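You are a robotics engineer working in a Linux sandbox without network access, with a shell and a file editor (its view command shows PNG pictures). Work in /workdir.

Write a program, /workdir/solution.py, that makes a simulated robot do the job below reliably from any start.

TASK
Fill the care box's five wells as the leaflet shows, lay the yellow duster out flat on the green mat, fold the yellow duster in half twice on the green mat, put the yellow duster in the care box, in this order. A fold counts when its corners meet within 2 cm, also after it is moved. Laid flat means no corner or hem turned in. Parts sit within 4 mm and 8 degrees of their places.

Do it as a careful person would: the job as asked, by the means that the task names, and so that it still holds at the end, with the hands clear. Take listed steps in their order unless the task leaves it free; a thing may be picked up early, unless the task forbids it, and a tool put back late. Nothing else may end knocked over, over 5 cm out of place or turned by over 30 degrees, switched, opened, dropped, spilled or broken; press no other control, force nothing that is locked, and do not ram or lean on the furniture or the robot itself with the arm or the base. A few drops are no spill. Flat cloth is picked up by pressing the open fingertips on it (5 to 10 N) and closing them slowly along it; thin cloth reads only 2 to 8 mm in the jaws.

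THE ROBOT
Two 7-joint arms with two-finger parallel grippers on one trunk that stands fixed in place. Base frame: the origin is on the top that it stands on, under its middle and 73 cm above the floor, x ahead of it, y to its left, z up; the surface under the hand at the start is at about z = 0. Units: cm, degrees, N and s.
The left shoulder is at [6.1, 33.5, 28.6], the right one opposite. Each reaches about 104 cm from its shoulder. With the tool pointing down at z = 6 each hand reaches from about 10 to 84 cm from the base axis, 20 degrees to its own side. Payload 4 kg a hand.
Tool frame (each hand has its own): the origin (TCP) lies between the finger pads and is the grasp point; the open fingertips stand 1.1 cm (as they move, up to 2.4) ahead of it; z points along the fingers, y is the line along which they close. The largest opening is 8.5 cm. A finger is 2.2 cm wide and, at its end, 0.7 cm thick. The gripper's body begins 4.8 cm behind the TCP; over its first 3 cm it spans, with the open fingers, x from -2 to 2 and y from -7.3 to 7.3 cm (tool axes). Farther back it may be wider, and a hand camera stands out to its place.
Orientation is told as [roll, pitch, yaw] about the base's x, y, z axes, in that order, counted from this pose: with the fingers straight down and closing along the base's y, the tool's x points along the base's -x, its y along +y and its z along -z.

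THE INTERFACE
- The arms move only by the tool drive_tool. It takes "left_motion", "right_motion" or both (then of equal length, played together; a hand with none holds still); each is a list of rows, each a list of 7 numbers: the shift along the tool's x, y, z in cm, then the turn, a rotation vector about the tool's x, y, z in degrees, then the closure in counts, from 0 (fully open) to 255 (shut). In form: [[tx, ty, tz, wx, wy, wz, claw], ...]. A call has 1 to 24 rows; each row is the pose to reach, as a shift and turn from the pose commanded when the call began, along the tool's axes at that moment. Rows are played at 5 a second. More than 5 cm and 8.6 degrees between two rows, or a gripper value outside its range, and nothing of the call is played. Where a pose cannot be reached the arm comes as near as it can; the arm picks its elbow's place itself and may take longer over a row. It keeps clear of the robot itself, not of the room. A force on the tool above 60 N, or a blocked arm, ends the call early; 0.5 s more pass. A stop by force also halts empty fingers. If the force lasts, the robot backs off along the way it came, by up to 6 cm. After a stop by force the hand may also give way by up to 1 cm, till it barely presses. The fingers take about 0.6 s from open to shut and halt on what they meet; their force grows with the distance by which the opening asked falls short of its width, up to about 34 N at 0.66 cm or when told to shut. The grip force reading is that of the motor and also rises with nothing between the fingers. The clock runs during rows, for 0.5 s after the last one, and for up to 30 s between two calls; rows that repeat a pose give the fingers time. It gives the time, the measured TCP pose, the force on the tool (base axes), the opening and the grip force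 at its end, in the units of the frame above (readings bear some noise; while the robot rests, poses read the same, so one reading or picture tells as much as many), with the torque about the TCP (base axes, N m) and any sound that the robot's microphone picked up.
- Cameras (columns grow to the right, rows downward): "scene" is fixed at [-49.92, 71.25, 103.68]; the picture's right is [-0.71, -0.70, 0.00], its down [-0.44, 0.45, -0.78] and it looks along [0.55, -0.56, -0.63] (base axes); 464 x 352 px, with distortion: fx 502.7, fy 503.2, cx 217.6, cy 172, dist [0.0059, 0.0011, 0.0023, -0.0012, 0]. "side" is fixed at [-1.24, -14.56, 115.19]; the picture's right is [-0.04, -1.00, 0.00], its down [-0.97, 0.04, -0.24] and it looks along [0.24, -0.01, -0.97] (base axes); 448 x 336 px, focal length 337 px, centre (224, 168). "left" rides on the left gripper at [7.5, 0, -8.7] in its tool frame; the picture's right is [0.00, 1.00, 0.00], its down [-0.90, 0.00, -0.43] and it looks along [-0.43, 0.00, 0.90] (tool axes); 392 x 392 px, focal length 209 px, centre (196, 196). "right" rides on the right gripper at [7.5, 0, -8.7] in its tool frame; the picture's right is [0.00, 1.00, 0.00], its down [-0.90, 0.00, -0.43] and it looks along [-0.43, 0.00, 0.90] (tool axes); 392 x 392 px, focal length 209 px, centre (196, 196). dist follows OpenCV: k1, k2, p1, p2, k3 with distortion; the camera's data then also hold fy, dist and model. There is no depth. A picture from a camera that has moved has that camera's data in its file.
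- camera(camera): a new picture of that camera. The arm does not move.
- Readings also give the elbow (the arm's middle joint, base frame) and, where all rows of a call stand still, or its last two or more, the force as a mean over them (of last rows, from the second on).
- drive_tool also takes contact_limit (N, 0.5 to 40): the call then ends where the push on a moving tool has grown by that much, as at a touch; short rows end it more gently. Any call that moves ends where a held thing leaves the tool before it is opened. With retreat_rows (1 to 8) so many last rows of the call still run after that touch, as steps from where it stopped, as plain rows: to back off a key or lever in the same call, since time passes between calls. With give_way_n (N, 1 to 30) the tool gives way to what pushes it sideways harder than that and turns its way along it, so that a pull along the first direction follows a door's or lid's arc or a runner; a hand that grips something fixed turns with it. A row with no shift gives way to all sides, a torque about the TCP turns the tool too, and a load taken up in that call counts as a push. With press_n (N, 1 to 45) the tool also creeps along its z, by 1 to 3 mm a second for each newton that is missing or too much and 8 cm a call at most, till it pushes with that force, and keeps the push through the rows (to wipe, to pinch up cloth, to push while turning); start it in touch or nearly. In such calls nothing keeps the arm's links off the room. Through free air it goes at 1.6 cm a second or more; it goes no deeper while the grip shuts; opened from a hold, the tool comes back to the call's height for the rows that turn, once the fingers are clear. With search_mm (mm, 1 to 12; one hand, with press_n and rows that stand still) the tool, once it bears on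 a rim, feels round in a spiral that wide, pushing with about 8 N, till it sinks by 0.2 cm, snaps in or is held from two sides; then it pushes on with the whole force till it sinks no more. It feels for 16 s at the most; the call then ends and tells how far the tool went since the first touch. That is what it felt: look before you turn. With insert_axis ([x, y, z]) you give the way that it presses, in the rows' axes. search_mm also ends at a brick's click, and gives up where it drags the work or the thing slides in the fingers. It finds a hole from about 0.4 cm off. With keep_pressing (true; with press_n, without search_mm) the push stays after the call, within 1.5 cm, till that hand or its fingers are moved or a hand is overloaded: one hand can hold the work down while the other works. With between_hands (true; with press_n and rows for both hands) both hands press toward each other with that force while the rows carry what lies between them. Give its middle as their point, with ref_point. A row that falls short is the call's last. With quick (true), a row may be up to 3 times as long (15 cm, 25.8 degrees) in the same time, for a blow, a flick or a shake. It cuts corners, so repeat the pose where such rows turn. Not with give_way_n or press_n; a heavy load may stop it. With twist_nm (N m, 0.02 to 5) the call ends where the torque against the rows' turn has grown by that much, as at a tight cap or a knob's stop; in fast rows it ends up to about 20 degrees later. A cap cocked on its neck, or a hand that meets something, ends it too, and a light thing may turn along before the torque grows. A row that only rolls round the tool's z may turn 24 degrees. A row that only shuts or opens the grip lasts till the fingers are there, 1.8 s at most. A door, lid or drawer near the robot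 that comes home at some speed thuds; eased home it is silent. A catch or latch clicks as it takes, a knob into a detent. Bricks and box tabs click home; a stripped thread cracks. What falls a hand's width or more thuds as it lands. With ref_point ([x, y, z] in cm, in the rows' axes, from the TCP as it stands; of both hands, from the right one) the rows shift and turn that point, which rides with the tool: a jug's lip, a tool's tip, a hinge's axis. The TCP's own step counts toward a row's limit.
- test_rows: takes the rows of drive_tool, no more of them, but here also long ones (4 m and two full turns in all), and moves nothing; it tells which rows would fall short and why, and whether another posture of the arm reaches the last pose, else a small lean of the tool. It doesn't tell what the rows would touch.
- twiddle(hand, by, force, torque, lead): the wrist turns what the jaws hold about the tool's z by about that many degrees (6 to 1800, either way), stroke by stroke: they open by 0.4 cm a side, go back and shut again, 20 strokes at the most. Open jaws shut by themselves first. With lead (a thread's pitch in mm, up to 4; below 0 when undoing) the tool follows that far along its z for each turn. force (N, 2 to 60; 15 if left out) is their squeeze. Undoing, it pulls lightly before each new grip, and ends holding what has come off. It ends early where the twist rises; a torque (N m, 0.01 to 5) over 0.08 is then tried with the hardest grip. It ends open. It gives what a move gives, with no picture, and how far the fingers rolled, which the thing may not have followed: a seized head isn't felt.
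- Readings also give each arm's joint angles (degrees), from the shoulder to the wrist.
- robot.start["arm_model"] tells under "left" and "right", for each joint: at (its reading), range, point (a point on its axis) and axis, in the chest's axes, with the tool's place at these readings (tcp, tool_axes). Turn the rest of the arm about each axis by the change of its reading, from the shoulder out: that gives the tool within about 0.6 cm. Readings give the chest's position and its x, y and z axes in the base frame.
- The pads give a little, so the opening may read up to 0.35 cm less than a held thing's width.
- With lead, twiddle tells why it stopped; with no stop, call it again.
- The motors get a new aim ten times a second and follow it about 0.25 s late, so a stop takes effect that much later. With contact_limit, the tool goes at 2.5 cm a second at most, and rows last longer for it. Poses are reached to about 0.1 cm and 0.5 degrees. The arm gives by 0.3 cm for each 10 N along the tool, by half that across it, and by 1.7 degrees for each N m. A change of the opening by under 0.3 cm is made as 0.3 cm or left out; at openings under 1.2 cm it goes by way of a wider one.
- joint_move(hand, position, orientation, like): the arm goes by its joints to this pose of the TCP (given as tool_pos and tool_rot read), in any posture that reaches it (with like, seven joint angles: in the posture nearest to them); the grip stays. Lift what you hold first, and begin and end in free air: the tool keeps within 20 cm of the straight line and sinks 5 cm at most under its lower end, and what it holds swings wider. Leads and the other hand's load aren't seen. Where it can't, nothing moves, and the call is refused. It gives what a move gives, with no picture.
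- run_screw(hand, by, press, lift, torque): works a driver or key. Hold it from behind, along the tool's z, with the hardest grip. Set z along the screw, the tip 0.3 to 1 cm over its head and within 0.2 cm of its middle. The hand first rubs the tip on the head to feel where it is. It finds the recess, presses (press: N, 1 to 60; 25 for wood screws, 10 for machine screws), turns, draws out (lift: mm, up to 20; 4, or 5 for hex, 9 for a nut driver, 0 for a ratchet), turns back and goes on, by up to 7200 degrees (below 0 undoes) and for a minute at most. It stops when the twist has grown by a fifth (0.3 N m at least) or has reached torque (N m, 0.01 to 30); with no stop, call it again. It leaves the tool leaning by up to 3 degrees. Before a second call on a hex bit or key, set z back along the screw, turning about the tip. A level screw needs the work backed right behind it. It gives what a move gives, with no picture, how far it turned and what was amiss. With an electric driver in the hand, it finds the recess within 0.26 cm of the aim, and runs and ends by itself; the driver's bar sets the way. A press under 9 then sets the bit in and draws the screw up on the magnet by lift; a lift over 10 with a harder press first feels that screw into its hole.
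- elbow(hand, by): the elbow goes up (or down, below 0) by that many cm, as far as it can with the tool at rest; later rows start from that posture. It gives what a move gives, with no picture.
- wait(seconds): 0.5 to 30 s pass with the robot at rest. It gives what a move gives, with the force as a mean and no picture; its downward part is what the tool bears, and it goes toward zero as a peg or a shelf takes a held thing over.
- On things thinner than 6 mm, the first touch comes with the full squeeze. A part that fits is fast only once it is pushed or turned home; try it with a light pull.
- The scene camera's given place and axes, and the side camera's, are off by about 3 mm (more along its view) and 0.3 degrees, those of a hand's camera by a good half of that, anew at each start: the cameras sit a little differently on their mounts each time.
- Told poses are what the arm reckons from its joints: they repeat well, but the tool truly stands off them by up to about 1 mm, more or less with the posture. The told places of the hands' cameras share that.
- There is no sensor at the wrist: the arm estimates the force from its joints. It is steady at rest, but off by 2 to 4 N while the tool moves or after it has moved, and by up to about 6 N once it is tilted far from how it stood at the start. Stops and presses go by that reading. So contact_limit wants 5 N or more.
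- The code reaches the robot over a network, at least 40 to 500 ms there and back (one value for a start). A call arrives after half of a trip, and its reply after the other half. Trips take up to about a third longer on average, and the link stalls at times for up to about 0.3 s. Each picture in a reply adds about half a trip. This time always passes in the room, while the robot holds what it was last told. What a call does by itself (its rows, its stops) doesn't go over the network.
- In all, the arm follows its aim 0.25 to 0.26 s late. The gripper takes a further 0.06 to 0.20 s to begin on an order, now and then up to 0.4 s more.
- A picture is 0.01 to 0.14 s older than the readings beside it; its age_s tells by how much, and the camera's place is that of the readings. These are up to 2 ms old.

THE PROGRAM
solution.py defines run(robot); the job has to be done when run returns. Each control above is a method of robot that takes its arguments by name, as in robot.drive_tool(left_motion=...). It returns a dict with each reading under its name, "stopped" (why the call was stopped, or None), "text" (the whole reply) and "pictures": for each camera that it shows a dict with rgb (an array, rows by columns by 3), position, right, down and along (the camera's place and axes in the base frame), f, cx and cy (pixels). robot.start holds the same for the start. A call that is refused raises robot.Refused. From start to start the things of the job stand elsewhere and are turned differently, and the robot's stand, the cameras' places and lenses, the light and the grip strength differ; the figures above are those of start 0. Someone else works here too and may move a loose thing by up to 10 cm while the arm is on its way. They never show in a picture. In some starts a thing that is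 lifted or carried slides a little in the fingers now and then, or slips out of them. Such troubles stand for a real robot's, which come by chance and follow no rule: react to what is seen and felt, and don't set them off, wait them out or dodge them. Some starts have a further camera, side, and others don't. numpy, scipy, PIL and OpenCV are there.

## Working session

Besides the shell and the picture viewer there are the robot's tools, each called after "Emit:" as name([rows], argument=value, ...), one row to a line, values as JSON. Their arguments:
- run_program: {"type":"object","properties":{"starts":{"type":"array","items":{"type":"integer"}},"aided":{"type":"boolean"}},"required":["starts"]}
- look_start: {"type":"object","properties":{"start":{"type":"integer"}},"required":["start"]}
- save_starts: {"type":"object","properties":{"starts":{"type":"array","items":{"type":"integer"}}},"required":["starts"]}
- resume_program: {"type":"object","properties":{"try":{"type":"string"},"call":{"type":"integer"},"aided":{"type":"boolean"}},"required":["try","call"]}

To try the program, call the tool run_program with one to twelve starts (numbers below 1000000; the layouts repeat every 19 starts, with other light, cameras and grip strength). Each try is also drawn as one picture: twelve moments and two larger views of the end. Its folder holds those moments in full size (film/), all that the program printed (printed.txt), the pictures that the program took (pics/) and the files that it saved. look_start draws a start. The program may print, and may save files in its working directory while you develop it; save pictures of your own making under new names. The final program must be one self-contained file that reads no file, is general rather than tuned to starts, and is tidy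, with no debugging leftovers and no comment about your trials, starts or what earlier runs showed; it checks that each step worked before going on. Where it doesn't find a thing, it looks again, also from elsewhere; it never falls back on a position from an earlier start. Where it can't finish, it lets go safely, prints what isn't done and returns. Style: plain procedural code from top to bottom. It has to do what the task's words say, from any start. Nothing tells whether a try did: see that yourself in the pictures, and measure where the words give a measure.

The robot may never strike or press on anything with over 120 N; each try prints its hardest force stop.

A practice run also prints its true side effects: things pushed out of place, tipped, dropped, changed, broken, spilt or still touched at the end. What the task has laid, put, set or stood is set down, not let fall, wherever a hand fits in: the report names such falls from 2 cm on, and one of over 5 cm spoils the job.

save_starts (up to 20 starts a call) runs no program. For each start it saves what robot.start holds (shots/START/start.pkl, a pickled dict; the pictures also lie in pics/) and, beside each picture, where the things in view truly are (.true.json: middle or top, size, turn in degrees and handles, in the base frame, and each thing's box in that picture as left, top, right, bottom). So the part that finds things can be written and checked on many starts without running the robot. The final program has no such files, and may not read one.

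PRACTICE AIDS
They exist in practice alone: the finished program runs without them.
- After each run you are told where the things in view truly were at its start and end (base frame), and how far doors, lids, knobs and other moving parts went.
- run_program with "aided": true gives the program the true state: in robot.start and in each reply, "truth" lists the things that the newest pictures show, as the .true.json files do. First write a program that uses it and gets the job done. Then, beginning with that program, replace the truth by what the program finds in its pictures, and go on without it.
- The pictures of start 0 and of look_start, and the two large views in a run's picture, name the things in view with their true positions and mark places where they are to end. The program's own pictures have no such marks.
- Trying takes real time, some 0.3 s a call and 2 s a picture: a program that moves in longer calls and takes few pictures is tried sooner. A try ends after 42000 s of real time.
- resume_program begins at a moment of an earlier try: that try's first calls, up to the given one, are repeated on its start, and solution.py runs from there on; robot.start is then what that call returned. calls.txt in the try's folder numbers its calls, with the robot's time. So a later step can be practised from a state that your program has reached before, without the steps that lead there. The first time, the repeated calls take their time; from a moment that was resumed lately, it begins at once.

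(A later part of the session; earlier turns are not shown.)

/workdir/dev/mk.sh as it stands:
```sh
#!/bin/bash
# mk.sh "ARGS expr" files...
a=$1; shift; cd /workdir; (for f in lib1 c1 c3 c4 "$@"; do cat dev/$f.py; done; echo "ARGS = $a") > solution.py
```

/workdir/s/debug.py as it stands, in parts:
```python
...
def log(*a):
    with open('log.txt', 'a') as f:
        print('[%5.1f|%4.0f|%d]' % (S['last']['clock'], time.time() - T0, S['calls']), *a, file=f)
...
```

View /workdir/v/a.png

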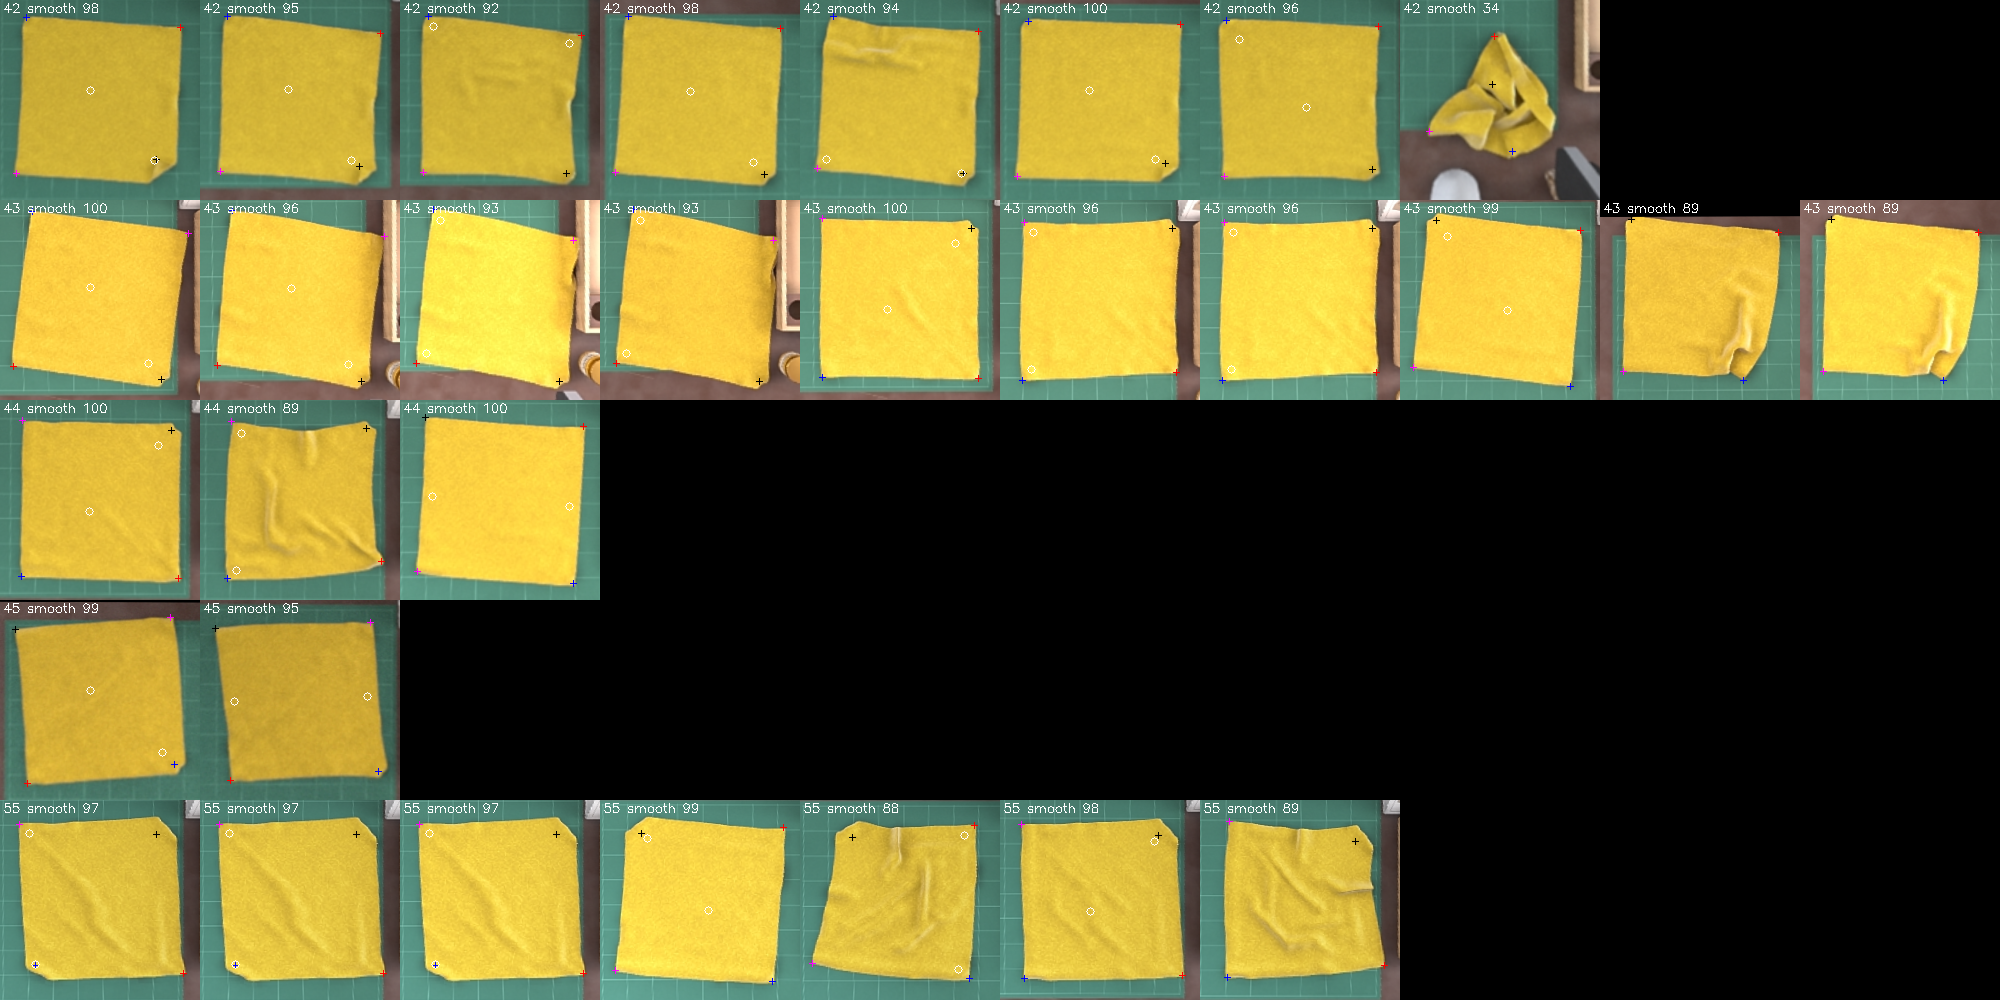

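```bash
cd /workdir; cat > dev/t30.py <<'E'
# per start: pinches near own corners, and corner defects at near-flat looks
import re,sys,glob,ast,numpy as np
def defects(C):
    C=np.array(C); out=[]
    # ear corners 1,3 judged from stiff corners 0,2 (diagonal), stiff ones from sides
    m=(C[0]+C[2])/2; d=(C[0]-C[2])[:2]; n=np.array([-d[1],d[0]])/np.linalg.norm(d)
    for k in (1,3):
        out.append((abs((C[k]-m)[:2]@n), C[k][2]))
    return np.linalg.norm(d),out
for d in sorted(sum([glob.glob(p) for p in sys.argv[1:]],[])):
    try: L=open(d+'/log.txt').read().split('\n')
    except: continue
    C=None; s=''; G=None
    for l in L:
        if 'RESULT flat' in l: s+=' FLAT'; break
        g=re.match(r'\[.*?\] (\w+) duster (\[\[.*\]\]) ([\d.]+) ([\d.]+)',l)
        if g and g[1] in('heap','op','smooth'):
            C=np.array(ast.literal_eval(g[2]))
            if float(g[4])>0.85:
                D,o=defects(C); s+=' %s<%s>'%(g[1][0],' '.join('%.1f/%.1f'%(max(0,22.1-a),z) for a,z in o))
        if 'GRIPS' in l: G=[np.array([float(x) for x in v.split()]) for v in re.findall(r'\[([^\[\]\(|]*)\]',l.split('GRIPS')[1])]
        if 'pinched' in l and G and C is not None:
            s+=' ['+','.join('%d:%.1f'%(np.argmin(r),r.min()) if r.min()<6 else '-' for r in [np.linalg.norm((C-p)[:,:2],axis=1) for p in G])+']'; G=None
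    print(d[5:],s)
E
python3 dev/t30.py 'runs/044_*' 'runs/032_*' 'runs/026_*' | cut -c1-330
```

```text
026_start0  [2:1.8] [-,-] [-,-] FLAT
026_start1  [3:2.9] [-,-] [-,-] [-,-] [-,-] [-,-] [-,-] [-,-] FLAT
026_start13  [3:3.1] [-,-] [-,-] [-,-] [-,-] [-,-] [-,-] [-,-] [-,-] FLAT
026_start17  [3:3.4] [-,-] [-,-] [-,-] [-,-] [-,-] FLAT
026_start2  [2:1.4] [-,-] [-,-] [-,-] [-,-] [-,-] [-,-] FLAT
026_start3  [2:1.3] [-,-] [-,-] [-,-] [-,-] [-,-] FLAT
026_start4  [3:2.8] [-,-] [-,-] [-,-] [-,-] [-,-] [-,-] [-,-] FLAT
026_start5  [2:1.8] [-,-] [-,-] [-,-] [-,-] [-,-] [-,-] [-,-] [-,-] FLAT
026_start6  [2:0.5] [-,-] [-,-] [-,-] [-,-] [-,-] [-,-] [-,-] [-,-] FLAT
026_start7  [2:1.5] [-,-] [-,-] [-,-] [-,-] [-,-] [-,-] [-,-] FLAT
026_start8  [2:2.6] [-,-] [-,-] [-,-] [-,-] [-,-] [-,-] [-,-] [-,-] FLAT
026_start9  [2:2.5] [-,-] [-,-] [-,-] [-,-] [-,-] [-,-] [-,-] [-,-] FLAT
032_start19  [3:2.7] [0:2.9,3:1.5] o<0.2/0.3 3.9/2.9> s<0.0/0.3 1.4/2.6> FLAT
032_start20  [3:3.0] [1:3.4,-] [0:3.0,3:2.0] o<0.3/0.3 0.8/0.9> s<0.0/0.3 0.2/0.3> FLAT
032_start21  [2:1.6] [0:6.0,2:0.4] [0:3.6,1:3.1] o<0.4/0.3 0.7/0.3> s<0.0/0.3 0.6/0.3> FLAT
032_start22  [2:0.9] [0:2.5,-] [1:3.5,0:3.0] o<0.9/0.3 2.6/0.9> [2:3.0,3:3.0] [-,1:2.2] [0:3.1,1:2.4] o<1.3/0.5 0.8/0.8> [3:2.7,2:2.9] o<0.5/0.8 1.2/0.3> s<0.1/0.9 0.5/0.4> FLAT
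032_start23  [3:2.9] [1:3.4,2:1.8] [0:3.0,1:3.6] [3:2.0,0:3.8] o<0.0/0.4 2.2/1.2> [2:2.7,1:2.5] o<0.4/0.4 1.0/1.2> s<0.7/0.3 0.7/0.8> FLAT
032_start24  [2:1.8] [0:3.6,1:2.0] [0:3.4,-] [0:3.4,3:2.2] [2:3.0,1:2.4] o<4.8/0.3 0.0/0.3> [3:2.7,0:2.6] o<0.1/0.7 0.9/1.0> s<0.2/0.7 0.2/0.6> [2:2.8,1:2.5] o<3.0/0.8 0.2/0.6> s<2.0/0.8 0.0/0.4> [3:2.9,0:2.7] o<2.1/0.8 0.7/0.4> s<1.5/0.7 0.5/0.3> [2:2.9,1:2.2] o<2.8/0.3 0.7/0.3> s<1.7/0.6 0.3/0.3> [3:3.0,0:2.9] o<2.0/0.6 0.9/0.
032_start25  [2:1.5] [0:2.9,-] [0:3.6,1:0.9] [2:3.3,3:2.9] o<0.1/0.3 1.2/0.3> s<0.0/0.3 0.0/0.3> FLAT
032_start26  [2:1.4] [3:3.9,2:3.4] [0:2.7,3:2.9] o<0.4/0.3 0.4/0.3> s<0.0/0.3 0.0/0.3> FLAT
032_start28 
032_start30  [3:3.0] [-,3:2.3] [0:3.0,3:2.0] [0:3.6,1:2.9] o<4.6/0.3 1.0/2.2> [3:2.2,2:2.6] o<0.1/0.3 0.2/1.4> s<0.0/0.3 0.0/1.1> [0:3.2,1:2.6] o<0.5/0.3 0.0/1.0> s<0.0/0.3 0.0/1.1> FLAT
032_start32 
032_start36  [2:1.9] [1:5.1,2:3.3] [0:3.0,3:2.7] o<0.0/0.3 1.7/0.4> s<0.0/0.3 1.0/0.3> [1:3.2,2:3.0] o<0.0/0.3 0.8/0.3> s<0.0/0.3 0.8/0.3> [2:3.0,3:3.0] o<0.0/0.3 1.1/0.3> s<0.0/0.3 0.6/0.3> [1:2.9,2:3.2] o<0.0/0.3 1.5/0.3> [2:2.5,3:2.9] o<0.0/0.3 1.3/0.3> [1:2.9,2:2.9] o<0.0/0.3 0.9/0.3> s<0.0/0.4 1.0/0.3> [3:2.9,2:3.3] o<0.0/0
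044_start38  [2:1.9] [0:3.4,2:4.9] [0:3.7,3:2.8] o<3.9/2.2 1.9/0.3> [1:2.2,2:2.7] o<4.6/2.5 1.5/0.4> [0:3.0,3:2.8] o<4.1/2.6 1.7/0.7> s<1.5/2.4 0.4/0.3> s<1.8/2.4 0.0/0.3> [2:3.0,3:2.6] o<2.2/2.5 0.0/0.3> s<1.3/2.4 0.0/0.3> FLAT
044_start39  [3:3.2] [0:3.4,3:1.0] o<2.7/0.3 5.2/3.1> [1:1.1,2:2.6] o<2.9/0.3 4.9/3.0> s<2.4/0.3 4.6/2.4> s<1.5/0.3 2.6/2.0> [0:3.0,1:1.1] o<0.9/0.3 2.0/2.2> s<0.0/0.3 0.8/2.0> FLAT
044_start40  [2:1.8] [-,2:1.8] [3:1.0,2:5.6] [0:3.3,1:3.9] [3:2.6,2:2.8] o<0.6/0.3 0.4/0.3> s<0.0/0.3 0.0/0.3> FLAT
044_start41  [2:0.8] [0:3.6,3:4.6] [1:3.0,2:1.0] o<0.0/0.3 5.3/0.3> [1:2.7,0:2.4] o<1.0/0.3 0.3/0.5> s<0.1/0.3 0.0/0.5> FLAT
044_start42  [3:2.6] [1:1.1,-] [2:2.8,3:1.5] o<1.0/0.3 4.7/3.2> s<0.2/0.3 5.7/1.8> s<0.0/0.3 4.6/1.2> s<0.0/0.3 3.1/3.0> [1:2.3,0:3.0] o<2.8/0.3 2.3/3.0> s<0.2/0.3 2.3/1.8> s<0.9/0.3 2.5/2.3> [2:2.6,3:0.5] o<0.0/0.3 5.9/2.7> [1:2.5,0:2.7] o<2.0/1.2 4.2/2.1> s<0.8/0.3 3.9/1.0> s<0.0/0.3 2.5/2.5>
044_start43  [2:1.7] [0:3.3,3:1.6] o<0.0/0.6 5.9/0.3> [1:2.7,2:0.8] o<0.0/0.7 4.2/0.3> [0:2.8,3:1.5] o<1.0/0.5 2.7/0.3> s<0.0/0.3 2.1/0.3> s<0.0/0.3 1.9/0.1> s<0.0/0.3 1.7/0.1> [1:2.5,0:2.7] o<0.0/0.5 2.8/0.3> s<0.0/0.4 2.2/0.3> s<0.0/0.6 2.2/0.3> s<0.0/0.6 2.2/0.3> [2:2.7,1:2.8] o<6.4/0.3 2.3/0.3> [3:1.7,0:2.6] o<0.9/0.3 2.9/0.
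044_start44  [2:1.7] [0:2.5,-] [1:3.1,0:3.0] o<0.0/0.3 4.8/0.3> s<0.0/0.4 2.3/0.3> s<0.0/0.4 4.7/0.3> [2:3.2,1:2.5] o<1.1/0.3 0.5/0.3> s<0.0/0.3 0.0/0.3> FLAT
044_start45  [2:1.7] [0:3.3,-] [0:3.7,1:1.3] o<2.5/0.3 4.8/0.4> [3:2.9,2:2.4] o<3.7/0.3 0.0/0.3> s<2.3/0.3 0.2/0.3> s<1.1/0.3 0.0/0.3> FLAT
044_start47  [2:2.5] [0:3.2,3:5.7] [1:2.1,2:2.9] o<2.8/3.1 0.6/0.3> s<0.6/1.9 0.0/0.3> s<0.5/2.0 0.0/0.3> FLAT
044_start48  [3:2.8] [0:1.0,3:2.5] [2:3.0,-] [1:2.7,2:2.5] o<1.2/0.3 5.0/0.4> [0:2.4,1:2.4] o<3.1/1.3 1.1/0.9> s<0.5/0.3 0.3/0.6> s<0.0/0.2 0.1/0.7> s<0.0/0.2 0.1/0.7> s<0.0/0.2 0.1/0.7> [3:2.7,2:2.9] o<2.6/0.3 2.3/0.3> [0:2.6,1:2.9] o<1.9/0.5 1.0/0.3> s<0.0/0.3 0.2/0.4> FLAT
044_start51  [3:3.2] [1:3.3,-] [-,3:3.5] [0:3.4,3:3.0] [0:2.8,1:1.0] o<3.0/0.3 1.1/0.6> s<3.7/0.3 0.3/0.3> s<3.1/0.1 0.3/0.3> s<4.4/0.1 0.0/0.4> [3:3.4,2:3.6] o<0.9/0.3 1.2/0.3> s<0.2/0.3 0.3/0.3> s<1.2/0.3 0.0/0.4>
044_start55  [2:1.9] [-,2:3.6] [0:3.2,3:1.1] [1:1.1,2:2.8] o<4.3/0.5 6.5/0.3> [1:2.5,0:2.8] o<3.8/0.3 4.9/0.3> s<3.3/0.3 5.1/0.3> s<3.3/0.3 5.1/0.3> s<3.3/0.3 5.1/0.3> [2:2.7,1:0.2] o<2.7/0.3 4.8/0.3> s<0.0/0.3 4.6/0.3> s<0.0/0.3 8.2/0.3> [1:2.9,0:2.9] o<0.0/0.3 5.6/0.3> s<0.0/0.3 4.9/0.3> s<0.0/0.3 7.8/0.3>
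```

```bash
cd /workdir; sed -n '150,172p' runs/044_start38/calls.txt | cut -c1-200; echo; sed -n '96,114p' runs/044_start41/calls.txt | cut -c1-200; cat dev/mock4.py; cat mk.sh
```

```text
150 324.4 s test_rows
151 327.4 s drive_tool
152 327.4 s test_rows
153 330.4 s drive_tool
154 330.4 s camera
155 330.5 s test_rows
156 336.4 s drive_tool
157 338.5 s drive_tool
158 339.6 s drive_tool
159 343.8 s drive_tool
160 345.5 s drive_tool
161 347.0 s drive_tool
162 347.1 s camera
163 348.3 s drive_tool
164 349.6 s drive_tool
165 349.7 s camera
166 366.1 s drive_tool
167 366.1 s camera
168 368.8 s drive_tool
169 372.8 s drive_tool
170 372.8 s camera
171 375.4 s drive_tool
172 375.4 s camera

96 226.4 s test_rows
97 229.5 s drive_tool
98 229.6 s camera
99 229.8 s test_rows
100 235.7 s drive_tool
101 237.2 s drive_tool
102 238.4 s drive_tool
103 246.4 s drive_tool
104 248.2 s drive_tool
105 249.8 s drive_tool
106 250.0 s camera
107 251.2 s drive_tool
108 252.7 s drive_tool
109 252.8 s camera
110 264.5 s drive_tool
111 264.6 s camera
112 267.6 s drive_tool
113 271.2 s drive_tool
114 271.3 s camera
# folds and stow on ideal outlines
exec(open('/workdir/dev/mock3.py').read().split("if __name__=='__main__':\n    os.makedirs('/tmp/m3'")[0])
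os.makedirs('/tmp/m3',exist_ok=True); os.chdir('/tmp/m3'); os.system('rm -f log.txt')
seen=set()
for n in range(19):
    r=setup(n)
    if tuple(S['mat'][0]) in seen: continue
    seen.add(tuple(S['mat'][0])); log('====',n,S['mat'][0]); S.update(trail=0,gap1=3)
    r.cloth=frame(on_mat(4.6,-3),0,15.6,31.2,.4,.25); o=fold_once(frame(on_mat(0,0),4,31,31,0,.25))['outline']
    r.cloth=frame(on_mat(4.6,-10),0,15.6,15.6,.4,.25); o=fold_again(o)['outline']
    r.cloth=frame(in_box([3.1,0,0]),0,15.6,15.6,1.4,.25); stow(o)
#!/bin/bash
cd /workdir; (cat s/motion.py s/debug.py; for f in "$@"; do cat s/$f.py; done) > solution.py
python3 dev/lint.py solution.py
```

```bash
cd /workdir; awk '/RESULT flat/{f=1} f' runs/044_start48/log.txt | cut -c1-200 | grep -v TEST; cat s/places.py; cat s/x3.py; cat dev/mock3.py
```

```text
[390.8|4717|176] RESULT flat
[390.8|4717|176] VAR 0.25
[390.8|4717|176] GRIPS [38.56 47.97  0.35] [38.05 20.36  0.35] cost 5 spin 1 (89, 0) (89, 0)
[403.0|4801|181] pinched [0.24, 0.24] [0.24, 0.24] gap 4.6 F 10
[403.0|4801|181] ridge duster [[24.8, 50.2, 0.7], [24.3, 18.7, 0.3], [52.0, 17.7, 0.5], [52.3, 49.2, 0.4]] 3.8 0.89
[405.9|4835|182] hang duster [[23.6, 45.9, 2.7], [24.5, 14.6, 3.2], [24.8, 13.9, 2.9], [24.3, 45.3, 3.1]] 18.6 0.11
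[408.9|4870|183] laid duster [[36.3, 45.7, 1.0], [36.6, 14.2, 0.3], [37.0, 13.7, 0.5], [36.9, 45.3, 0.7]] 2.6 0.5
[419.6|4909|189] fold1 duster [[36.4, 45.7, 1.1], [36.6, 14.2, 0.3], [37.0, 13.8, 0.5], [37.0, 45.3, 0.8]] 1.8 0.52
[419.6|4909|189] area 506 sides, cuts [32.  15.8 32.  15.7] [0.2 0.1 0.7 0. ]
[419.6|4909|189] RESULT fold1 [0.6, 0.8, 31.1, 31.5, 31.5, 31.9]
[419.6|4909|189] GRIPS [50.47 30.23  0.73] [37.31 30.22  5.38] cost 0 spin -0 (0, -12) (-180, -20)
[441.7|5066|195] pinched [0.48] [0.45] gap 4.4 F 6
[443.4|5083|197] arch duster [[38.7, 42.8, 1.2], [39.4, 17.7, 0.5], [39.6, 17.1, 0.6], [39.1, 42.4, 0.9]] 6.8 0.42
[443.4|5083|197] ARCH [39.01 29.92  0.  ] 26.200000000000372
[450.4|5158|201] GAPS [0.45, 0.48]
[450.4|5162|202] ridge duster [[38.2, 42.0, 1.2], [38.8, 19.0, 0.4], [39.0, 18.0, 0.6], [38.7, 42.0, 0.8]] 4.9 0.4
[454.7|5221|203] hang duster [[34.8, 54.3, 5.7], [35.2, 50.2, 5.1], [35.4, 50.0, 3.8], [35.3, 51.6, 4.8]] 19.1 0.08
[458.0|5265|204] laid duster [[34.6, 34.8, 1.6], [35.1, 33.6, 1.1], [35.6, 35.4, 0.3], [35.3, 35.2, 1.3]] 5.3 0.24
[458.0|5265|204] GAPS [0.45, 0.45]
[480.5|5349|220] fold2 duster [[34.6, 34.9, 1.7], [35.1, 33.6, 1.1], [35.6, 35.4, 0.3], [35.4, 35.2, 1.3]] 2.4 0.27
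[480.5|5349|220] area 261 sides, cuts [16.2 16.2 16.5 15.8] [0.2 0.5 0.2 0.2]
[480.5|5349|220] RESULT fold2 [0.9, 1.0, 1.5, 1.6, 1.8, 2.0]
[480.5|5349|220] GRIPS [44.08 21.04  0.85] cost 0 spin 0 (8, 0)
[489.3|5429|226] pinched [0.45] [0.39] gap 3.1 F 8
[489.3|5429|226] taken duster [[34.7, 35.4, 1.8], [35.1, 34.1, 1.1], [35.6, 36.0, 0.4], [35.4, 35.7, 1.4]] 4.6 0.24
[493.3|5482|228] carried duster [[37.8, 4.6, 2.4], [38.1, 4.0, 1.4], [38.5, 4.6, 1.4], [38.2, 4.4, 2.1]] 4.7 0.24
[498.3|5505|232] stow duster [[37.8, 4.6, 2.5], [38.2, 4.1, 1.4], [38.5, 4.6, 1.4], [38.2, 4.4, 2.1]] 2.5 0.26
[498.3|5505|232] area 259 sides, cuts [16.3 16.1 16.3 15.6] [0.4 0.1 0.3 0.1]
[498.3|5505|232] RESULT stow [0.6, 0.6, 0.8, 0.8, 1.3, 1.3]
[498.3|5505|232] DONE
# ---------------------------------------------------------------- finding the mat and the box

MAT_SIDE, MAT_TOP = 42.0, 0.2
BOX_LENGTH, BOX_WIDTH, BOX_RIM, BOX_WALL = 28.0, 25.0, 3.6, 0.8
INSERT_WIDTH = 6.2
WELL_TOP, WELL_ROW = 3.0, -10.11            # height of the wells' mouths; their row, from the box's middle
WELLS = ((9.2, 1.9), (4.0, 2.5), (-1.2, 1.8), (-5.7, 1.8))     # place along the row, radius
SLOT = (-9.8, 4.7, 2.6)                  # place along the row, length, width
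ORIGIN = np.zeros(3)


def placed(points, poses):
    """Points of a level thing for each pose (x, y, yaw[, rise])."""
    c, s = np.cos(np.radians(poses[:, 2:3])), np.sin(np.radians(poses[:, 2:3]))
    x, y, z = points.T
    return np.stack([poses[:, :1] + c * x - s * y, poses[:, 1:2] + s * x + c * y, z + poses[:, 3:].sum(1, keepdims=True)], -1)


def grid(xs, ys, z):
    return np.array([[x, y, z] for x in xs for y in ys], float)


def search_table(pics, material, inside, outside):
    """The pose (x, y, yaw) at which the points inside show the material and those outside do not, and how well."""
    points = np.vstack([inside, outside])
    signs = np.concatenate([np.full(len(inside), 1 / len(inside)), np.full(len(outside), -1 / len(outside))]) / 2
    votes = [blur((2 * pic['maps'][material] - 1) * pic['open'], 1.5) for pic in pics]

    def score(poses):
        world = placed(points, poses)
        return np.clip(sum(sample(v, project(pic, world)) for pic, v in zip(pics, votes)), -1, 1) @ signs

    poses = np.array([[x, y, a] for x in range(16, 66, 3) for y in range(-60, 62, 3) for a in range(-36, 37, 12)], float)
    return max((climb(score, pose, [1.5, 1.5, 4], 4) for pose in poses[np.argsort(-score(poses))[:4]]), key=lambda r: r[1])


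def sides_of(loop):
    """The middles of a loop's sides and their outward directions."""
    outs = np.cross(np.roll(loop, -1, 0) - loop, UP)
    return (loop + np.roll(loop, -1, 0)) / 2, outs / np.linalg.norm(outs, axis=1, keepdims=True)


def fit_edges(pic, tint, edges, pose, step, hidden=False):
    """Shifts a level thing (x, y, yaw, rise) till the tint grows across its edges. Returns its pose and the contrast."""
    points, across = edges
    pose = np.array(pose, float)
    free = cv2.erode(pic['open'] * ~np.asarray(hidden), np.ones((7, 7)), borderValue=0)
    weights = sample(free, project(pic, placed(points, pose[None])))[0]
    pixel = np.linalg.norm(at(pose, 0) - pic['position']) / pic['f']
    for reach in (step, step / 2, 0):
        image = blur(pic['tone'] @ np.float32(tint), max(0.6 * reach / pixel, 0.3))
        gap = max(reach, pixel) * across

        def score(poses):
            a, b = (sample(image, project(pic, placed(points + s * gap, poses))) for s in (1, -1))
            return np.tanh(3 * (a - b)) @ weights / max(weights.sum(), 1)

        size = max(reach / 2, 0.06)
        pose, contrast = climb(score, pose, [size, size, 2 * size, size * (reach < step)], 3)
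    return pose, contrast


def clearest(pics, pose):
    """The picture that shows a place best."""
    return min(pics, key=lambda pic: np.linalg.norm(project(pic, at(pose, 0)) - [pic['cx'], 0.6 * pic['cy']]))


def find_mat(pics):
    inside = np.vstack([frame(ORIGIN, 0, side, side, MAT_TOP, 4) for side in (MAT_SIDE - 3, MAT_SIDE / 2)])
    pose, fit = search_table(pics, 'green', inside, frame(ORIGIN, 0, MAT_SIDE + 3, MAT_SIDE + 3, MAT_TOP, 4))
    points, outs = sides_of(frame(ORIGIN, 0, MAT_SIDE, MAT_SIDE, MAT_TOP))
    pose = fit_edges(clearest(pics, pose), [-1, 1, 0], (points, -outs), [*pose, 0], 0.8)[0]
    return (at(pose, 0), float(pose[2])) if fit > 0.55 else None


def floor_under(points):
    """Height of what lies under points: the table, the mat, the box's floor or its insert."""
    z = np.zeros(len(points))
    for (centre, yaw), low, high, top in ((S['mat'], (-21, -21), (21, 21), MAT_TOP), (S['box'], (-14, -12.5), (14, 12.5), BOX_WALL),
                                          (S['box'], (-14, -12.5), (-7, 12.5), WELL_TOP)):
        local = (points[:, :2] - centre[:2]) @ turn(UP, yaw)[:2, :2]
        z[((local > low) & (local < high)).all(axis=1)] = top
    return z


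def fit_box(pic, pose, step, hidden=False):
    """The box's pose (x, y, yaw, rise) from where its pale wood meets the table and the dark insert, and from the wells."""
    eye = (pic['position'] - at(pose, 0)) @ turn(UP, pose[2])
    wall, facing = sides_of(frame(ORIGIN, 0, BOX_LENGTH, BOX_WIDTH, BOX_RIM, 0.8))
    wall[((eye - wall) * facing).sum(axis=1) > 0, 2] = 0
    insert, outs = sides_of(frame([WELL_ROW, 0], 0, INSERT_WIDTH, BOX_WIDTH - 2 * BOX_WALL, WELL_TOP, 0.6))
    beyond = ((eye - insert) * outs).sum(axis=1) > 0
    insert[beyond, 2] = np.where(outs[beyond, 0] > 0.5, BOX_WALL, BOX_RIM)
    mouths = [ring([WELL_ROW, along], radius, WELL_TOP, 40) for along, radius in WELLS]
    mouths.append(frame([WELL_ROW, SLOT[0]], 0, *SLOT[1:], WELL_TOP, 0.3))
    edges = [(wall, -facing), (insert, outs)] + [sides_of(mouth) for mouth in mouths]
    return fit_edges(pic, [0.5, 0.5, 0], [np.vstack(e) for e in zip(*edges)], [*pose[:3], 0], step, hidden)


def find_box(pics):
    inside = np.vstack([grid(range(-5, 13, 4), range(-10, 11, 4), 1.5),
                        frame(ORIGIN, 0, BOX_LENGTH - BOX_WALL, BOX_WIDTH - BOX_WALL, BOX_RIM, 4)])
    outside = np.vstack([grid((-11.5, -8.5), range(-10, 11, 2), WELL_TOP),
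                         frame(ORIGIN, 0, BOX_LENGTH + 4, BOX_WIDTH + 4, 2, 3)])
    pose, fit = search_table(pics, 'wood', inside, outside)
    pose = fit_box(clearest(pics, pose), pose, 0.7)[0]
    return (at(pose, 0), float(pose[2])) if fit > 0.4 else None




def fill_wells():
    first_look()
    for hand, y in (('right', -25), ('left', 15)):
        pose = eye_pose(hand, np.array([31, y, 46]), 0)
        if not repose(hand, pose):
            park(other(hand))
            repose(hand, pose)
"""planner check: real pictures of run 012, kinematic robot"""
import sys,glob; sys.argv=[0]+sys.argv[1:]
exec(open('/workdir/dev/mock2.py').read().split("if __name__")[0])
def prep(D):
    rd=D['read']; pic=D['pic']; old=S['last']
    h='left' if np.linalg.norm(pic['position']-rd['left_tool_pos'])<13 else 'right'
    S['last']=rd; out=study(pic,measured(h),rd[h+'_finger_gap']); S['last']=old; return out
class M3(Mock):
    def reply(s,*a,**k):
        r=Mock.reply(s,*a,**k)
        for h in HANDS: r[h+'_finger_gap']=max(r[h+'_finger_gap'],.2)
        return r
    def drive_tool(s,**kw):
        if kw.pop('quick',0): return s.reply()
        r=Mock.drive_tool(s,**kw); a,b=(limbs(h,*s.pose[h]) for h in HANDS)
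        room=(np.linalg.norm(a[:,None,:3]-b[:,:3],axis=2)-a[:,None,3]-b[:,3]).min()
        if room<1.5: print('ROOM',room,s.t)
        return r
def setup(n):
    r=M3(n,0); begin(r); S['mat']=(at(r.mat,0),0.); S['box']=(r.box,0.); S['parts']={k:seat(k,i) for k,i in {'jar':1,'bottle':0,'green pot':2,'blue pot':3,'cork':4}.items()}
    for h,y in (('right',-25),('left',15)): repose(h,eye_pose(h,np.array([31,y,46]),0))
    stand_by('right'); return r
def shape_of(f):
    D=pickle.load(open(f,'rb')); t=[t for t in D['truth'] or [] if 'duster' in t['name']]
    return trace(prep(D),t[0]['centre'] if t else S['mat'][0])
if __name__=='__main__':
    os.makedirs('/tmp/m3',exist_ok=True); os.chdir('/tmp/m3'); os.system('rm -f log.txt')
    for d in sorted(glob.glob('/workdir/runs/'+sys.argv[1]),key=lambda d:int(d.split('start')[1])):
        n=int(d.split('start')[1])
        for f in sorted(glob.glob(d+'/p[0-9]*.pkl')):
            tag=f.split('_')[-1][:-4]
            if tag not in sys.argv[2].split(','): continue
            r=setup(n); sh=shape_of(f); t0=time.time(); t=r.t; log('====',n,tag)
            S.update(held=[] if tag=='heap' else [on_mat(2,-14)] if tag=='op0' else [on_mat(-14,-11),on_mat(-14,12)],trail=90 if tag=='op0' else 0,repeats=int(tag not in('heap','op0')),missed=[],aligned=True,vary=lambda:[(.3,25,0,False),(.3,25,1,True)][n%2])
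            ok=drag_out(sh) if tag=='heap' else smooth_corners(sh['outline']) if tag=='op8' else lay_out(sh,4.2,7,.3)
            print(n,tag,ok,'%.1f/%.0f'%(time.time()-t0,r.t-t),end=' | ')
```

```bash
cd /workdir; cat dev/t24.py; for t in fold1 fold2 stow; do echo == $t; python3 dev/t24.py $t 'runs/0[34]*' | cut -c1-170; done
```

```text
import sys,glob,re,numpy as np
rows=[]
for g in sys.argv[2:]:
 for d in glob.glob(g):
    try: L=open(d+'/log.txt').read()
    except: continue
    L=re.sub(r'\n(?!\[\s*\d+\.\d\|)',' ',L).split('\n')
    for i,l in enumerate(L):
        m=re.match(r'\[\s*([\d.]+)\|\s*(\d+)\|(\d+)\] (%s) duster (\[\[.*\]\]) ([\d.]+) (\S+)'%sys.argv[1],l)
        if m:
            C=np.array(eval(m.group(5)))
            a=re.search(r'area (\d+) sides, cuts (\[.*?\]) (\[.*?\])',L[i+1])
            ds=sorted((round(float(np.linalg.norm(C[i]-C[j])),1),i,j) for i in range(4) for j in range(i))
            if sys.argv[1]=='fold1':
                pr=sorted(ds[:2],key=lambda p:-C[p[1]][1]); e=[]
                for _,i,j in pr:
                    t,b=(i,j) if C[i][2]>C[j][2] else (j,i); e.append((C[t]-C[b]).round(1).tolist())
                rows.append((ds[1][0],d[5:],e,m.group(6),a.groups()))
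            else: rows.append((ds[-1][0],d[5:],m.group(6),a.groups()))
for r in sorted(rows): print(*r)
== fold1
0.3 044_start39 [[-0.3, 0.1, 0.0], [-0.2, 0.1, 0.0]] 1.8 ('505', '[31.6 15.9 32.1 15.9]', '[0.1 0.7 0.8 0.1]')
0.4 032_start25 [[-0.4, 0.0, 0.2], [-0.3, 0.0, 0.2]] 1.5 ('504', '[31.9 15.9 31.7 15.7]', '[0.1 0.4 0.4 0.1]')
0.4 032_start30 [[-0.3, 0.1, 0.1], [-0.3, 0.2, 0.0]] 1.7 ('500', '[32.  15.7 31.9 15.5]', '[0.  0.3 0.6 0. ]')
0.4 044_start41 [[-0.2, -0.3, 0.1], [-0.3, -0.1, 0.1]] 1.2 ('498', '[32.  15.6 31.6 15.7]', '[0.4 0.3 0.2 0.1]')
0.5 032_start26 [[0.3, 0.4, 0.0], [-0.3, -0.4, 0.2]] 1.5 ('508', '[32.  15.8 32.1 15.8]', '[0.2 0.2 0.2 0.1]')
0.5 044_start44 [[0.3, 0.2, 0.1], [0.5, 0.0, 0.0]] 1.7 ('503', '[31.8 15.7 32.  16. ]', '[0.1 0.7 0.9 0.1]')
0.6 032_start21 [[-0.1, -0.2, 0.1], [0.5, -0.3, 0.0]] 1.6 ('493', '[31.5 15.6 31.3 15.8]', '[0.1 0.6 0.4 0.3]')
0.6 032_start22 [[-0.4, -0.3, 0.4], [-0.5, -0.3, 0.1]] 1.5 ('493', '[31.9 15.7 31.3 15.6]', '[0.2 0.3 0.5 0.3]')
0.6 032_start30 [[-0.5, -0.3, 0.2], [0.3, -0.3, 0.1]] 1.8 ('499', '[32.  15.7 31.7 15.6]', '[0.1 0.  0.7 0.1]')
0.7 032_start20 [[-0.4, 0.1, 0.1], [-0.6, -0.3, 0.2]] 1.7 ('494', '[31.6 15.6 31.6 15.5]', '[0.2 0.5 0.2 0.1]')
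0.8 044_start48 [[-0.6, 0.4, 0.3], [0.4, -0.4, 0.2]] 1.8 ('506', '[32.  15.8 32.  15.7]', '[0.2 0.1 0.7 0. ]')
0.9 032_start19 [[-0.2, -0.6, 0.7], [-0.6, 0.1, 0.1]] 1.6 ('509', '[32.1 15.7 32.3 15.9]', '[0.1 0.3 0.6 0. ]')
0.9 032_start25 [[0.6, 0.2, 0.0], [-0.8, -0.2, 0.3]] 1.7 ('504', '[32.  16.  32.1 15.5]', '[0.2 0.7 0.2 0.2]')
0.9 044_start40 [[-0.5, -0.4, 0.6], [-0.6, -0.1, 0.1]] 1.6 ('508', '[32.1 15.9 31.7 15.8]', '[0.2 0.2 0.3 0.1]')
1.0 044_start45 [[-0.6, -0.6, 0.1], [0.9, 0.1, 0.3]] 1.8 ('498', '[31.1 16.  32.3 15.6]', '[0.2 0.9 0.9 0.3]')
1.3 032_start21 [[-0.3, 0.3, 0.1], [-0.8, 1.0, 0.4]] 1.7 ('485', '[31.6 15.5 31.6 15.3]', '[0.2 0.5 0.7 1. ]')
1.3 032_start23 [[-0.1, -0.9, 1.0], [0.3, -0.7, 0.4]] 1.8 ('503', '[31.7 16.1 32.4 15.5]', '[0.1 0.8 0.5 1.4]')
1.4 032_start24 [[1.1, -0.9, 0.0], [0.3, -0.8, 0.1]] 2.0 ('497', '[31.  15.9 32.4 15.4]', '[0.2 0.5 0.6 0.1]')
1.5 032_start19 [[1.0, 1.1, 0.1], [-0.3, -0.7, 0.1]] 1.8 ('502', '[31.7 15.3 32.5 16. ]', '[0.1 1.2 0.4 0.1]')
1.5 032_start23 [[-0.4, 0.3, 0.7], [1.2, -0.9, 0.0]] 2.8 ('496', '[31.5 15.7 32.4 15.5]', '[0.1 0.5 1.6 0.1]')
1.7 032_start21 [[1.4, -0.9, 0.3], [0.8, -0.3, 0.1]] 1.7 ('487', '[31.3 15.5 31.6 15.5]', '[0.  0.4 0.4 0.2]')
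1.7 032_start23 [[0.4, -1.2, 1.2], [-0.6, -0.7, 0.1]] 1.8 ('496', '[31.4 15.4 32.2 15.8]', '[0.1 1.  0.4 0. ]')
1.7 032_start24 [[0.4, -0.8, 1.4], [0.0, -0.3, 1.2]] 1.7 ('501', '[31.7 15.9 32.  15.6]', '[0.1 0.9 0.5 0.1]')
1.8 032_start19 [[0.8, 0.1, 0.5], [-0.1, 1.6, 0.9]] 3.0 ('487', '[32.  14.  32.2 16.6]', '[0.4 1.  0.7 0.7]')
2.5 039_start10 [[0.3, 0.2, 0.0], [-0.5, -2.3, 0.7]] 2.9 ('500', '[32.4 15.9 31.9 15.5]', '[0.3 0.6 1.  0.9]')
2.7 044_start38 [[-0.5, -1.3, 2.3], [-0.6, 0.1, 0.1]] 2.6 ('491', '[31.8 15.7 31.4 15.4]', '[0.1 1.  0.3 0.1]')
3.1 032_start21 [[-0.5, 0.9, 0.0], [-2.7, 1.4, 0.5]] 2.0 ('487', '[31.4 15.  32.  15.8]', '[0.1 0.2 1.4 0.1]')
3.9 032_start22 [[-0.3, -2.6, 0.4], [-3.1, 2.4, 0.0]] 2.0 ('501', '[31.4 15.5 33.1 15.9]', '[0.1 0.6 2.3 0.4]')
4.0 032_start23 [[3.4, 2.1, 0.1], [-0.3, -2.1, 0.0]] 1.8 ('517', '[31.6 17.  33.2 15.1]', '[0.1 1.9 0.4 0.4]')
4.5 044_start47 [[-1.5, 2.5, 0.0], [3.7, -2.6, 0.3]] 3.1 ('514', '[32.9 16.3 32.8 15.7]', '[0.7 0.7 1.8 1. ]')
5.1 032_start19 [[-0.4, -0.2, 0.1], [-3.5, -3.7, 0.2]] 1.8 ('509', '[31.8 15.9 32.1 15.9]', '[0.  0.5 0.6 0.1]')
31.1 044_start47 [[4.1, 30.8, 0.0], [3.8, 30.7, 1.7]] 2.0 ('971', '[31.4 30.7 31.4 31.1]', '[0.4 0.4 0.2 0.2]')
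31.1 044_start47 [[30.7, -4.8, 1.7], [3.9, 30.8, 0.0]] 2.0 ('970', '[31.7 30.8 30.9 31.1]', '[0.2 0.1 0.3 0.4]')
31.1 044_start47 [[30.8, -4.3, 1.7], [3.2, 30.8, 1.7]] 2.0 ('974', '[31.4 30.9 31.2 31.2]', '[0.3 0.2 0.2 0.3]')
31.1 044_start47 [[30.9, -1.7, 1.7], [1.5, 31.0, 1.7]] 2.0 ('977', '[31.5 30.8 31.4 31.3]', '[0.4 0.6 0.2 0.2]')
31.1 044_start47 [[31.0, -2.1, 1.7], [0.8, 31.0, 1.7]] 2.0 ('975', '[31.6 30.8 31.3 31.1]', '[0.4 0.1 0.2 0.2]')
31.2 044_start47 [[30.7, -5.6, 1.6], [4.7, 30.2, 0.0]] 1.9 ('962', '[31.7 30.9 30.7 30.9]', '[0.3 0.2 0.4 0.4]')
31.2 044_start47 [[30.7, -5.4, 1.7], [4.3, 30.8, 1.7]] 2.0 ('983', '[31.6 30.9 31.4 31.4]', '[0.4 0.1 0.2 0.3]')
31.2 044_start47 [[30.8, -3.9, 1.7], [2.7, 31.0, 1.7]] 2.0 ('978', '[31.5 30.9 31.3 31.2]', '[0.4 0.2 0.2 0.2]')
31.2 044_start47 [[30.9, -3.5, 1.8], [3.6, 31.0, 0.0]] 2.1 ('979', '[31.7 30.6 31.3 31.4]', '[0.4 0.2 0.1 0.3]')
31.2 044_start47 [[30.9, -3.4, 1.7], [2.5, 31.1, 1.7]] 2.0 ('987', '[31.6 31.1 31.4 31.5]', '[0.3 0.2 0.3 0.3]')
31.2 044_start47 [[30.9, -3.1, 1.6], [2.2, 31.1, 1.6]] 1.9 ('978', '[31.7 30.8 31.1 31.4]', '[0.4 0.1 0.2 0.3]')
31.2 044_start47 [[31.0, -3.4, 1.7], [2.2, 31.1, 1.7]] 2.0 ('981', '[31.6 31.1 31.3 31.2]', '[0.3 0.1 0.3 0.3]')
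31.2 044_start47 [[31.1, -1.7, 1.7], [0.6, 31.0, 1.7]] 2.0 ('980', '[31.6 31.2 31.3 31.2]', '[0.2 0.1 0.4 0.4]')
31.3 044_start47 [[30.4, -6.3, 1.7], [5.1, 30.8, 1.7]] 2.0 ('980', '[31.6 30.9 31.3 31.3]', '[0.3 0.1 0.3 0.3]')
31.3 044_start47 [[30.9, -3.9, 1.8], [3.1, 31.1, 1.8]] 2.1 ('982', '[31.7 30.7 31.4 31.5]', '[0.3 0.1 0.3 0.3]')
31.3 044_start47 [[31.0, -4.3, 1.7], [3.1, 31.1, 1.7]] 2.0 ('983', '[31.7 31.1 31.1 31.4]', '[0.3 0.1 0.2 0.3]')
31.3 044_start47 [[31.0, -4.1, 1.7], [2.8, 31.0, 1.7]] 2.0 ('982', '[31.7 31.1 31.3 31.2]', '[0.3 0.2 0.3 0.4]')
31.3 044_start47 [[31.0, -4.0, 1.7], [2.8, 30.8, 1.7]] 2.0 ('983', '[31.3 31.2 31.6 31.3]', '[0.3 0.4 0.2 0.2]')
31.3 044_start47 [[31.1, -3.5, 1.4], [2.8, 30.8, 1.7]] 2.0 ('980', '[31.2 31.  31.7 31.2]', '[0.3 0.4 0.2 0.1]')
31.3 044_start47 [[31.1, -3.2, 1.7], [2.3, 31.2, 1.7]] 2.0 ('980', '[31.6 31.1 31.3 31.2]', '[0.3 0.1 0.3 0.4]')
31.3 044_start47 [[31.1, -3.1, 1.7], [2.5, 31.1, 1.7]] 2.0 ('982', '[31.5 31.1 31.4 31.3]', '[0.3 0.4 0.2 0.2]')
31.3 044_start47 [[31.1, -2.9, 1.6], [2.1, 31.1, 1.6]] 1.9 ('979', '[31.6 30.9 31.3 31.3]', '[0.4 0.1 0.2 0.2]')
31.4 044_start47 [[30.9, -3.7, 1.7], [2.7, 31.2, 1.7]] 2.0 ('988', '[31.6 31.2 31.4 31.5]', '[0.3 0.2 0.3 0.3]')
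31.4 044_start47 [[31.1, -3.7, 1.7], [3.3, 31.1, 1.7]] 2.0 ('987', '[31.5 31.2 31.5 31.4]', '[0.2 0.4 0.2 0.4]')
31.4 044_start47 [[31.2, -3.1, 1.6], [2.3, 31.2, 1.6]] 1.9 ('987', '[31.6 31.2 31.4 31.3]', '[0.2 0.2 0.2 0.3]')
31.5 044_start47 [[30.9, -6.0, 1.6], [5.2, 30.7, 1.6]] 1.9 ('983', '[31.5 30.9 31.5 31.5]', '[0.3 0.2 0.2 0.3]')
31.5 044_start47 [[31.1, -4.5, 1.7], [3.2, 31.1, 1.7]] 2.0 ('983', '[31.5 31.2 31.5 31. ]', '[0.2 0.  0.4 0.2]')
31.5 044_start47 [[31.2, -3.7, 1.7], [2.7, 31.1, 1.7]] 2.0 ('983', '[31.6 31.2 31.4 31.1]', '[0.2 0.2 0.2 0.3]')
== fold2
1.3 042_start10 1.6 ('262', '[16.6 16.2 16.2 16.1]', '[0.6 0.6 0.5 0.3]')
1.4 031_start10 3.1 ('259', '[16.1 15.6 16.2 16.7]', '[0.  0.7 0.5 0.5]')
1.5 044_start39 2.3 ('271', '[16.5 16.7 16.8 16.1]', '[0.9 1.  0.6 0.3]')
1.7 041_start10 2.6 ('261', '[16.4 15.8 16.4 16.1]', '[0.3 0.6 0.4 0.2]')
1.8 032_start24 2.2 ('254', '[16.  16.1 15.9 15.7]', '[0.2 0.6 0.3 0.3]')
1.8 032_start26 2.3 ('254', '[16.2 15.8 15.7 16.1]', '[0.2 0.3 0.4 0.4]')
2.0 032_start20 2.6 ('248', '[15.9 15.7 16.  15.6]', '[0.3 0.4 0.4 0.4]')
2.0 032_start22 3.2 ('258', '[16.2 16.6 16.1 15.8]', '[0.5 0.4 0.3 1.2]')
2.0 044_start48 2.4 ('261', '[16.2 16.2 16.5 15.8]', '[0.2 0.5 0.2 0.2]')
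2.1 044_start41 1.9 ('261', '[16.1 16.5 16.7 15.6]', '[1.  0.3 0.7 0.1]')
2.1 044_start44 2.1 ('257', '[16.3 15.8 16.1 16.1]', '[0.2 0.7 0.1 0.5]')
2.2 032_start21 3.4 ('253', '[16.3 15.7 16.5 15.9]', '[0.7 0.6 0.4 1.7]')
2.5 032_start23 3.2 ('254', '[16.5 15.6 15.7 16.2]', '[0.3 0.5 0.2 0.8]')
2.6 032_start30 3.5 ('251', '[15.3 15.6 16.3 16.3]', '[0.2 0.6 0.4 0.3]')
2.8 032_start23 3.2 ('256', '[16.1 16.2 16.5 15.7]', '[0.1 1.5 0.1 1.2]')
3.0 032_start25 3.1 ('264', '[16.  16.  17.1 16.4]', '[0.4 1.7 0.3 0.5]')
3.4 044_start45 3.1 ('267', '[16.4 16.3 17.2 15.8]', '[1.  1.2 0.2 0.5]')
6.4 032_start21 2.9 ('284', '[16.4 17.7 19.2 15.3]', '[0.5 3.1 0.4 0. ]')
8.0 032_start23 3.2 ('276', '[16.7 17.5 18.4 15.4]', '[1.5 2.9 0.4 0.3]')
8.4 032_start19 3.6 ('283', '[17.6 18.9 18.  15.1]', '[2.5 2.4 0.5 0.1]')
8.8 032_start19 4.8 ('272', '[17.9 17.9 17.2 15.1]', '[2.2 2.1 0.3 0.8]')
9.7 032_start21 3.3 ('295', '[19.4 19.4 17.2 15. ]', '[3.3 1.2 0.2 0.1]')
10.4 032_start24 4.1 ('271', '[20.4 17.7 14.2 15.6]', '[3.6 0.  0.1 1.4]')
11.1 044_start40 3.5 ('304', '[21.3 21.6 16.  14.7]', '[4.6 1.6 0.1 0.5]')
12.4 032_start19 3.3 ('298', '[17.  19.4 20.1 16.2]', '[2.4 3.3 1.8 0.2]')
12.8 044_start38 3.7 ('306', '[16.5 18.1 20.1 19.8]', '[1.4 3.5 4.4 0.5]')
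12.9 032_start21 3.8 ('305', '[18.6 19.7 17.6 16. ]', '[2.4 0.9 1.2 0.3]')
13.1 032_start25 3.8 ('302', '[27.9 28.1 13.2 14.1]', '[11.6  0.1  0.3  0.1]')
14.5 044_start47 3.2 ('331', '[23.1 26.3 14.4 16.5]', '[7.7 0.1 0.2 0.8]')
17.2 033_start10 3.4 ('332', '[13.7 18.3 22.4 29.1]', '[0.8 0.2 8.  2.4]')
17.3 032_start19 3.0 ('325', '[17.8 24.6 19.3 14.6]', '[2.3 3.3 0.4 0.1]')
18.3 032_start23 4.2 ('260', '[13.4 22.8 20.1 13.4]', '[2.  2.4 2.6 2.1]')
19.2 032_start22 3.7 ('317', '[13.3 19.1 18.  28. ]', '[0.6 0.1 4.6 5.1]')
24.4 032_start30 3.2 ('378', '[17.2 27.5 16.1 22.4]', '[3.1 0.2 1.5 3.3]')
29.8 039_start10 3.7 ('449', '[28.1 15.7 30.  15.5]', '[0.5 1.3 1.  0.6]')
== stow
0.8 044_start39 2.4 ('266', '[16.3 16.8 16.6 15.9]', '[0.7 0.7 0.5 0.1]')
0.9 032_start26 4.1 ('252', '[16.8 16.6 15.3 15.4]', '[0.4 0.5 0.5 1. ]')
1.1 042_start10 2.4 ('262', '[16.3 16.4 16.3 15.8]', '[0.4 0.7 0.3 0. ]')
1.3 032_start22 3.7 ('260', '[15.6 16.6 17.  15.8]', '[0.6 0.3 0.8 1. ]')
1.3 044_start41 2.5 ('261', '[16.2 16.4 16.2 15.8]', '[0.4 0.5 0.4 0.1]')
1.3 044_start44 2.3 ('257', '[16.1 15.9 16.2 15.9]', '[0.1 0.6 0.3 0.3]')
1.3 044_start48 2.5 ('259', '[16.3 16.1 16.3 15.6]', '[0.4 0.1 0.3 0.1]')
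1.6 041_start10 2.6 ('261', '[16.3 16.5 16.1 15.8]', '[0.3 0.8 0.1 0.3]')
1.8 032_start21 3.9 ('262', '[15.6 15.8 18.3 15.7]', '[0.4 0.7 0.8 1. ]')
1.9 032_start30 3.6 ('254', '[16.4 15.8 15.5 15.9]', '[0.5 0.7 0.2 0.3]')
2.9 032_start24 3.5 ('253', '[15.3 15.8 17.1 15.7]', '[0.6 0.8 0.9 0.1]')
3.6 032_start25 3.8 ('250', '[15.6 16.4 16.2 15.4]', '[0.3 1.4 0.3 0.3]')
3.7 032_start23 3.6 ('257', '[16.3 16.3 17.1 15. ]', '[0.9 0.7 0.9 0.5]')
4.0 032_start20 4.0 ('264', '[15.8 17.  17.6 15.3]', '[0.8 1.7 0.2 0.1]')
5.4 044_start45 3.1 ('277', '[16.  18.  17.9 15.6]', '[0.7 2.3 0.5 0.2]')
5.9 032_start23 3.7 ('261', '[14.9 17.8 18.2 15.5]', '[1.6 2.8 1.5 0.4]')
9.3 032_start19 4.3 ('277', '[20.1 20.3 16.9 14.1]', '[5.3 1.6 0.2 0.5]')
36.3 039_start10 4.9 ('460', '[30.8 18.5 38.2 11.3]', '[0.6 5.9 1.6 0.4]')
```

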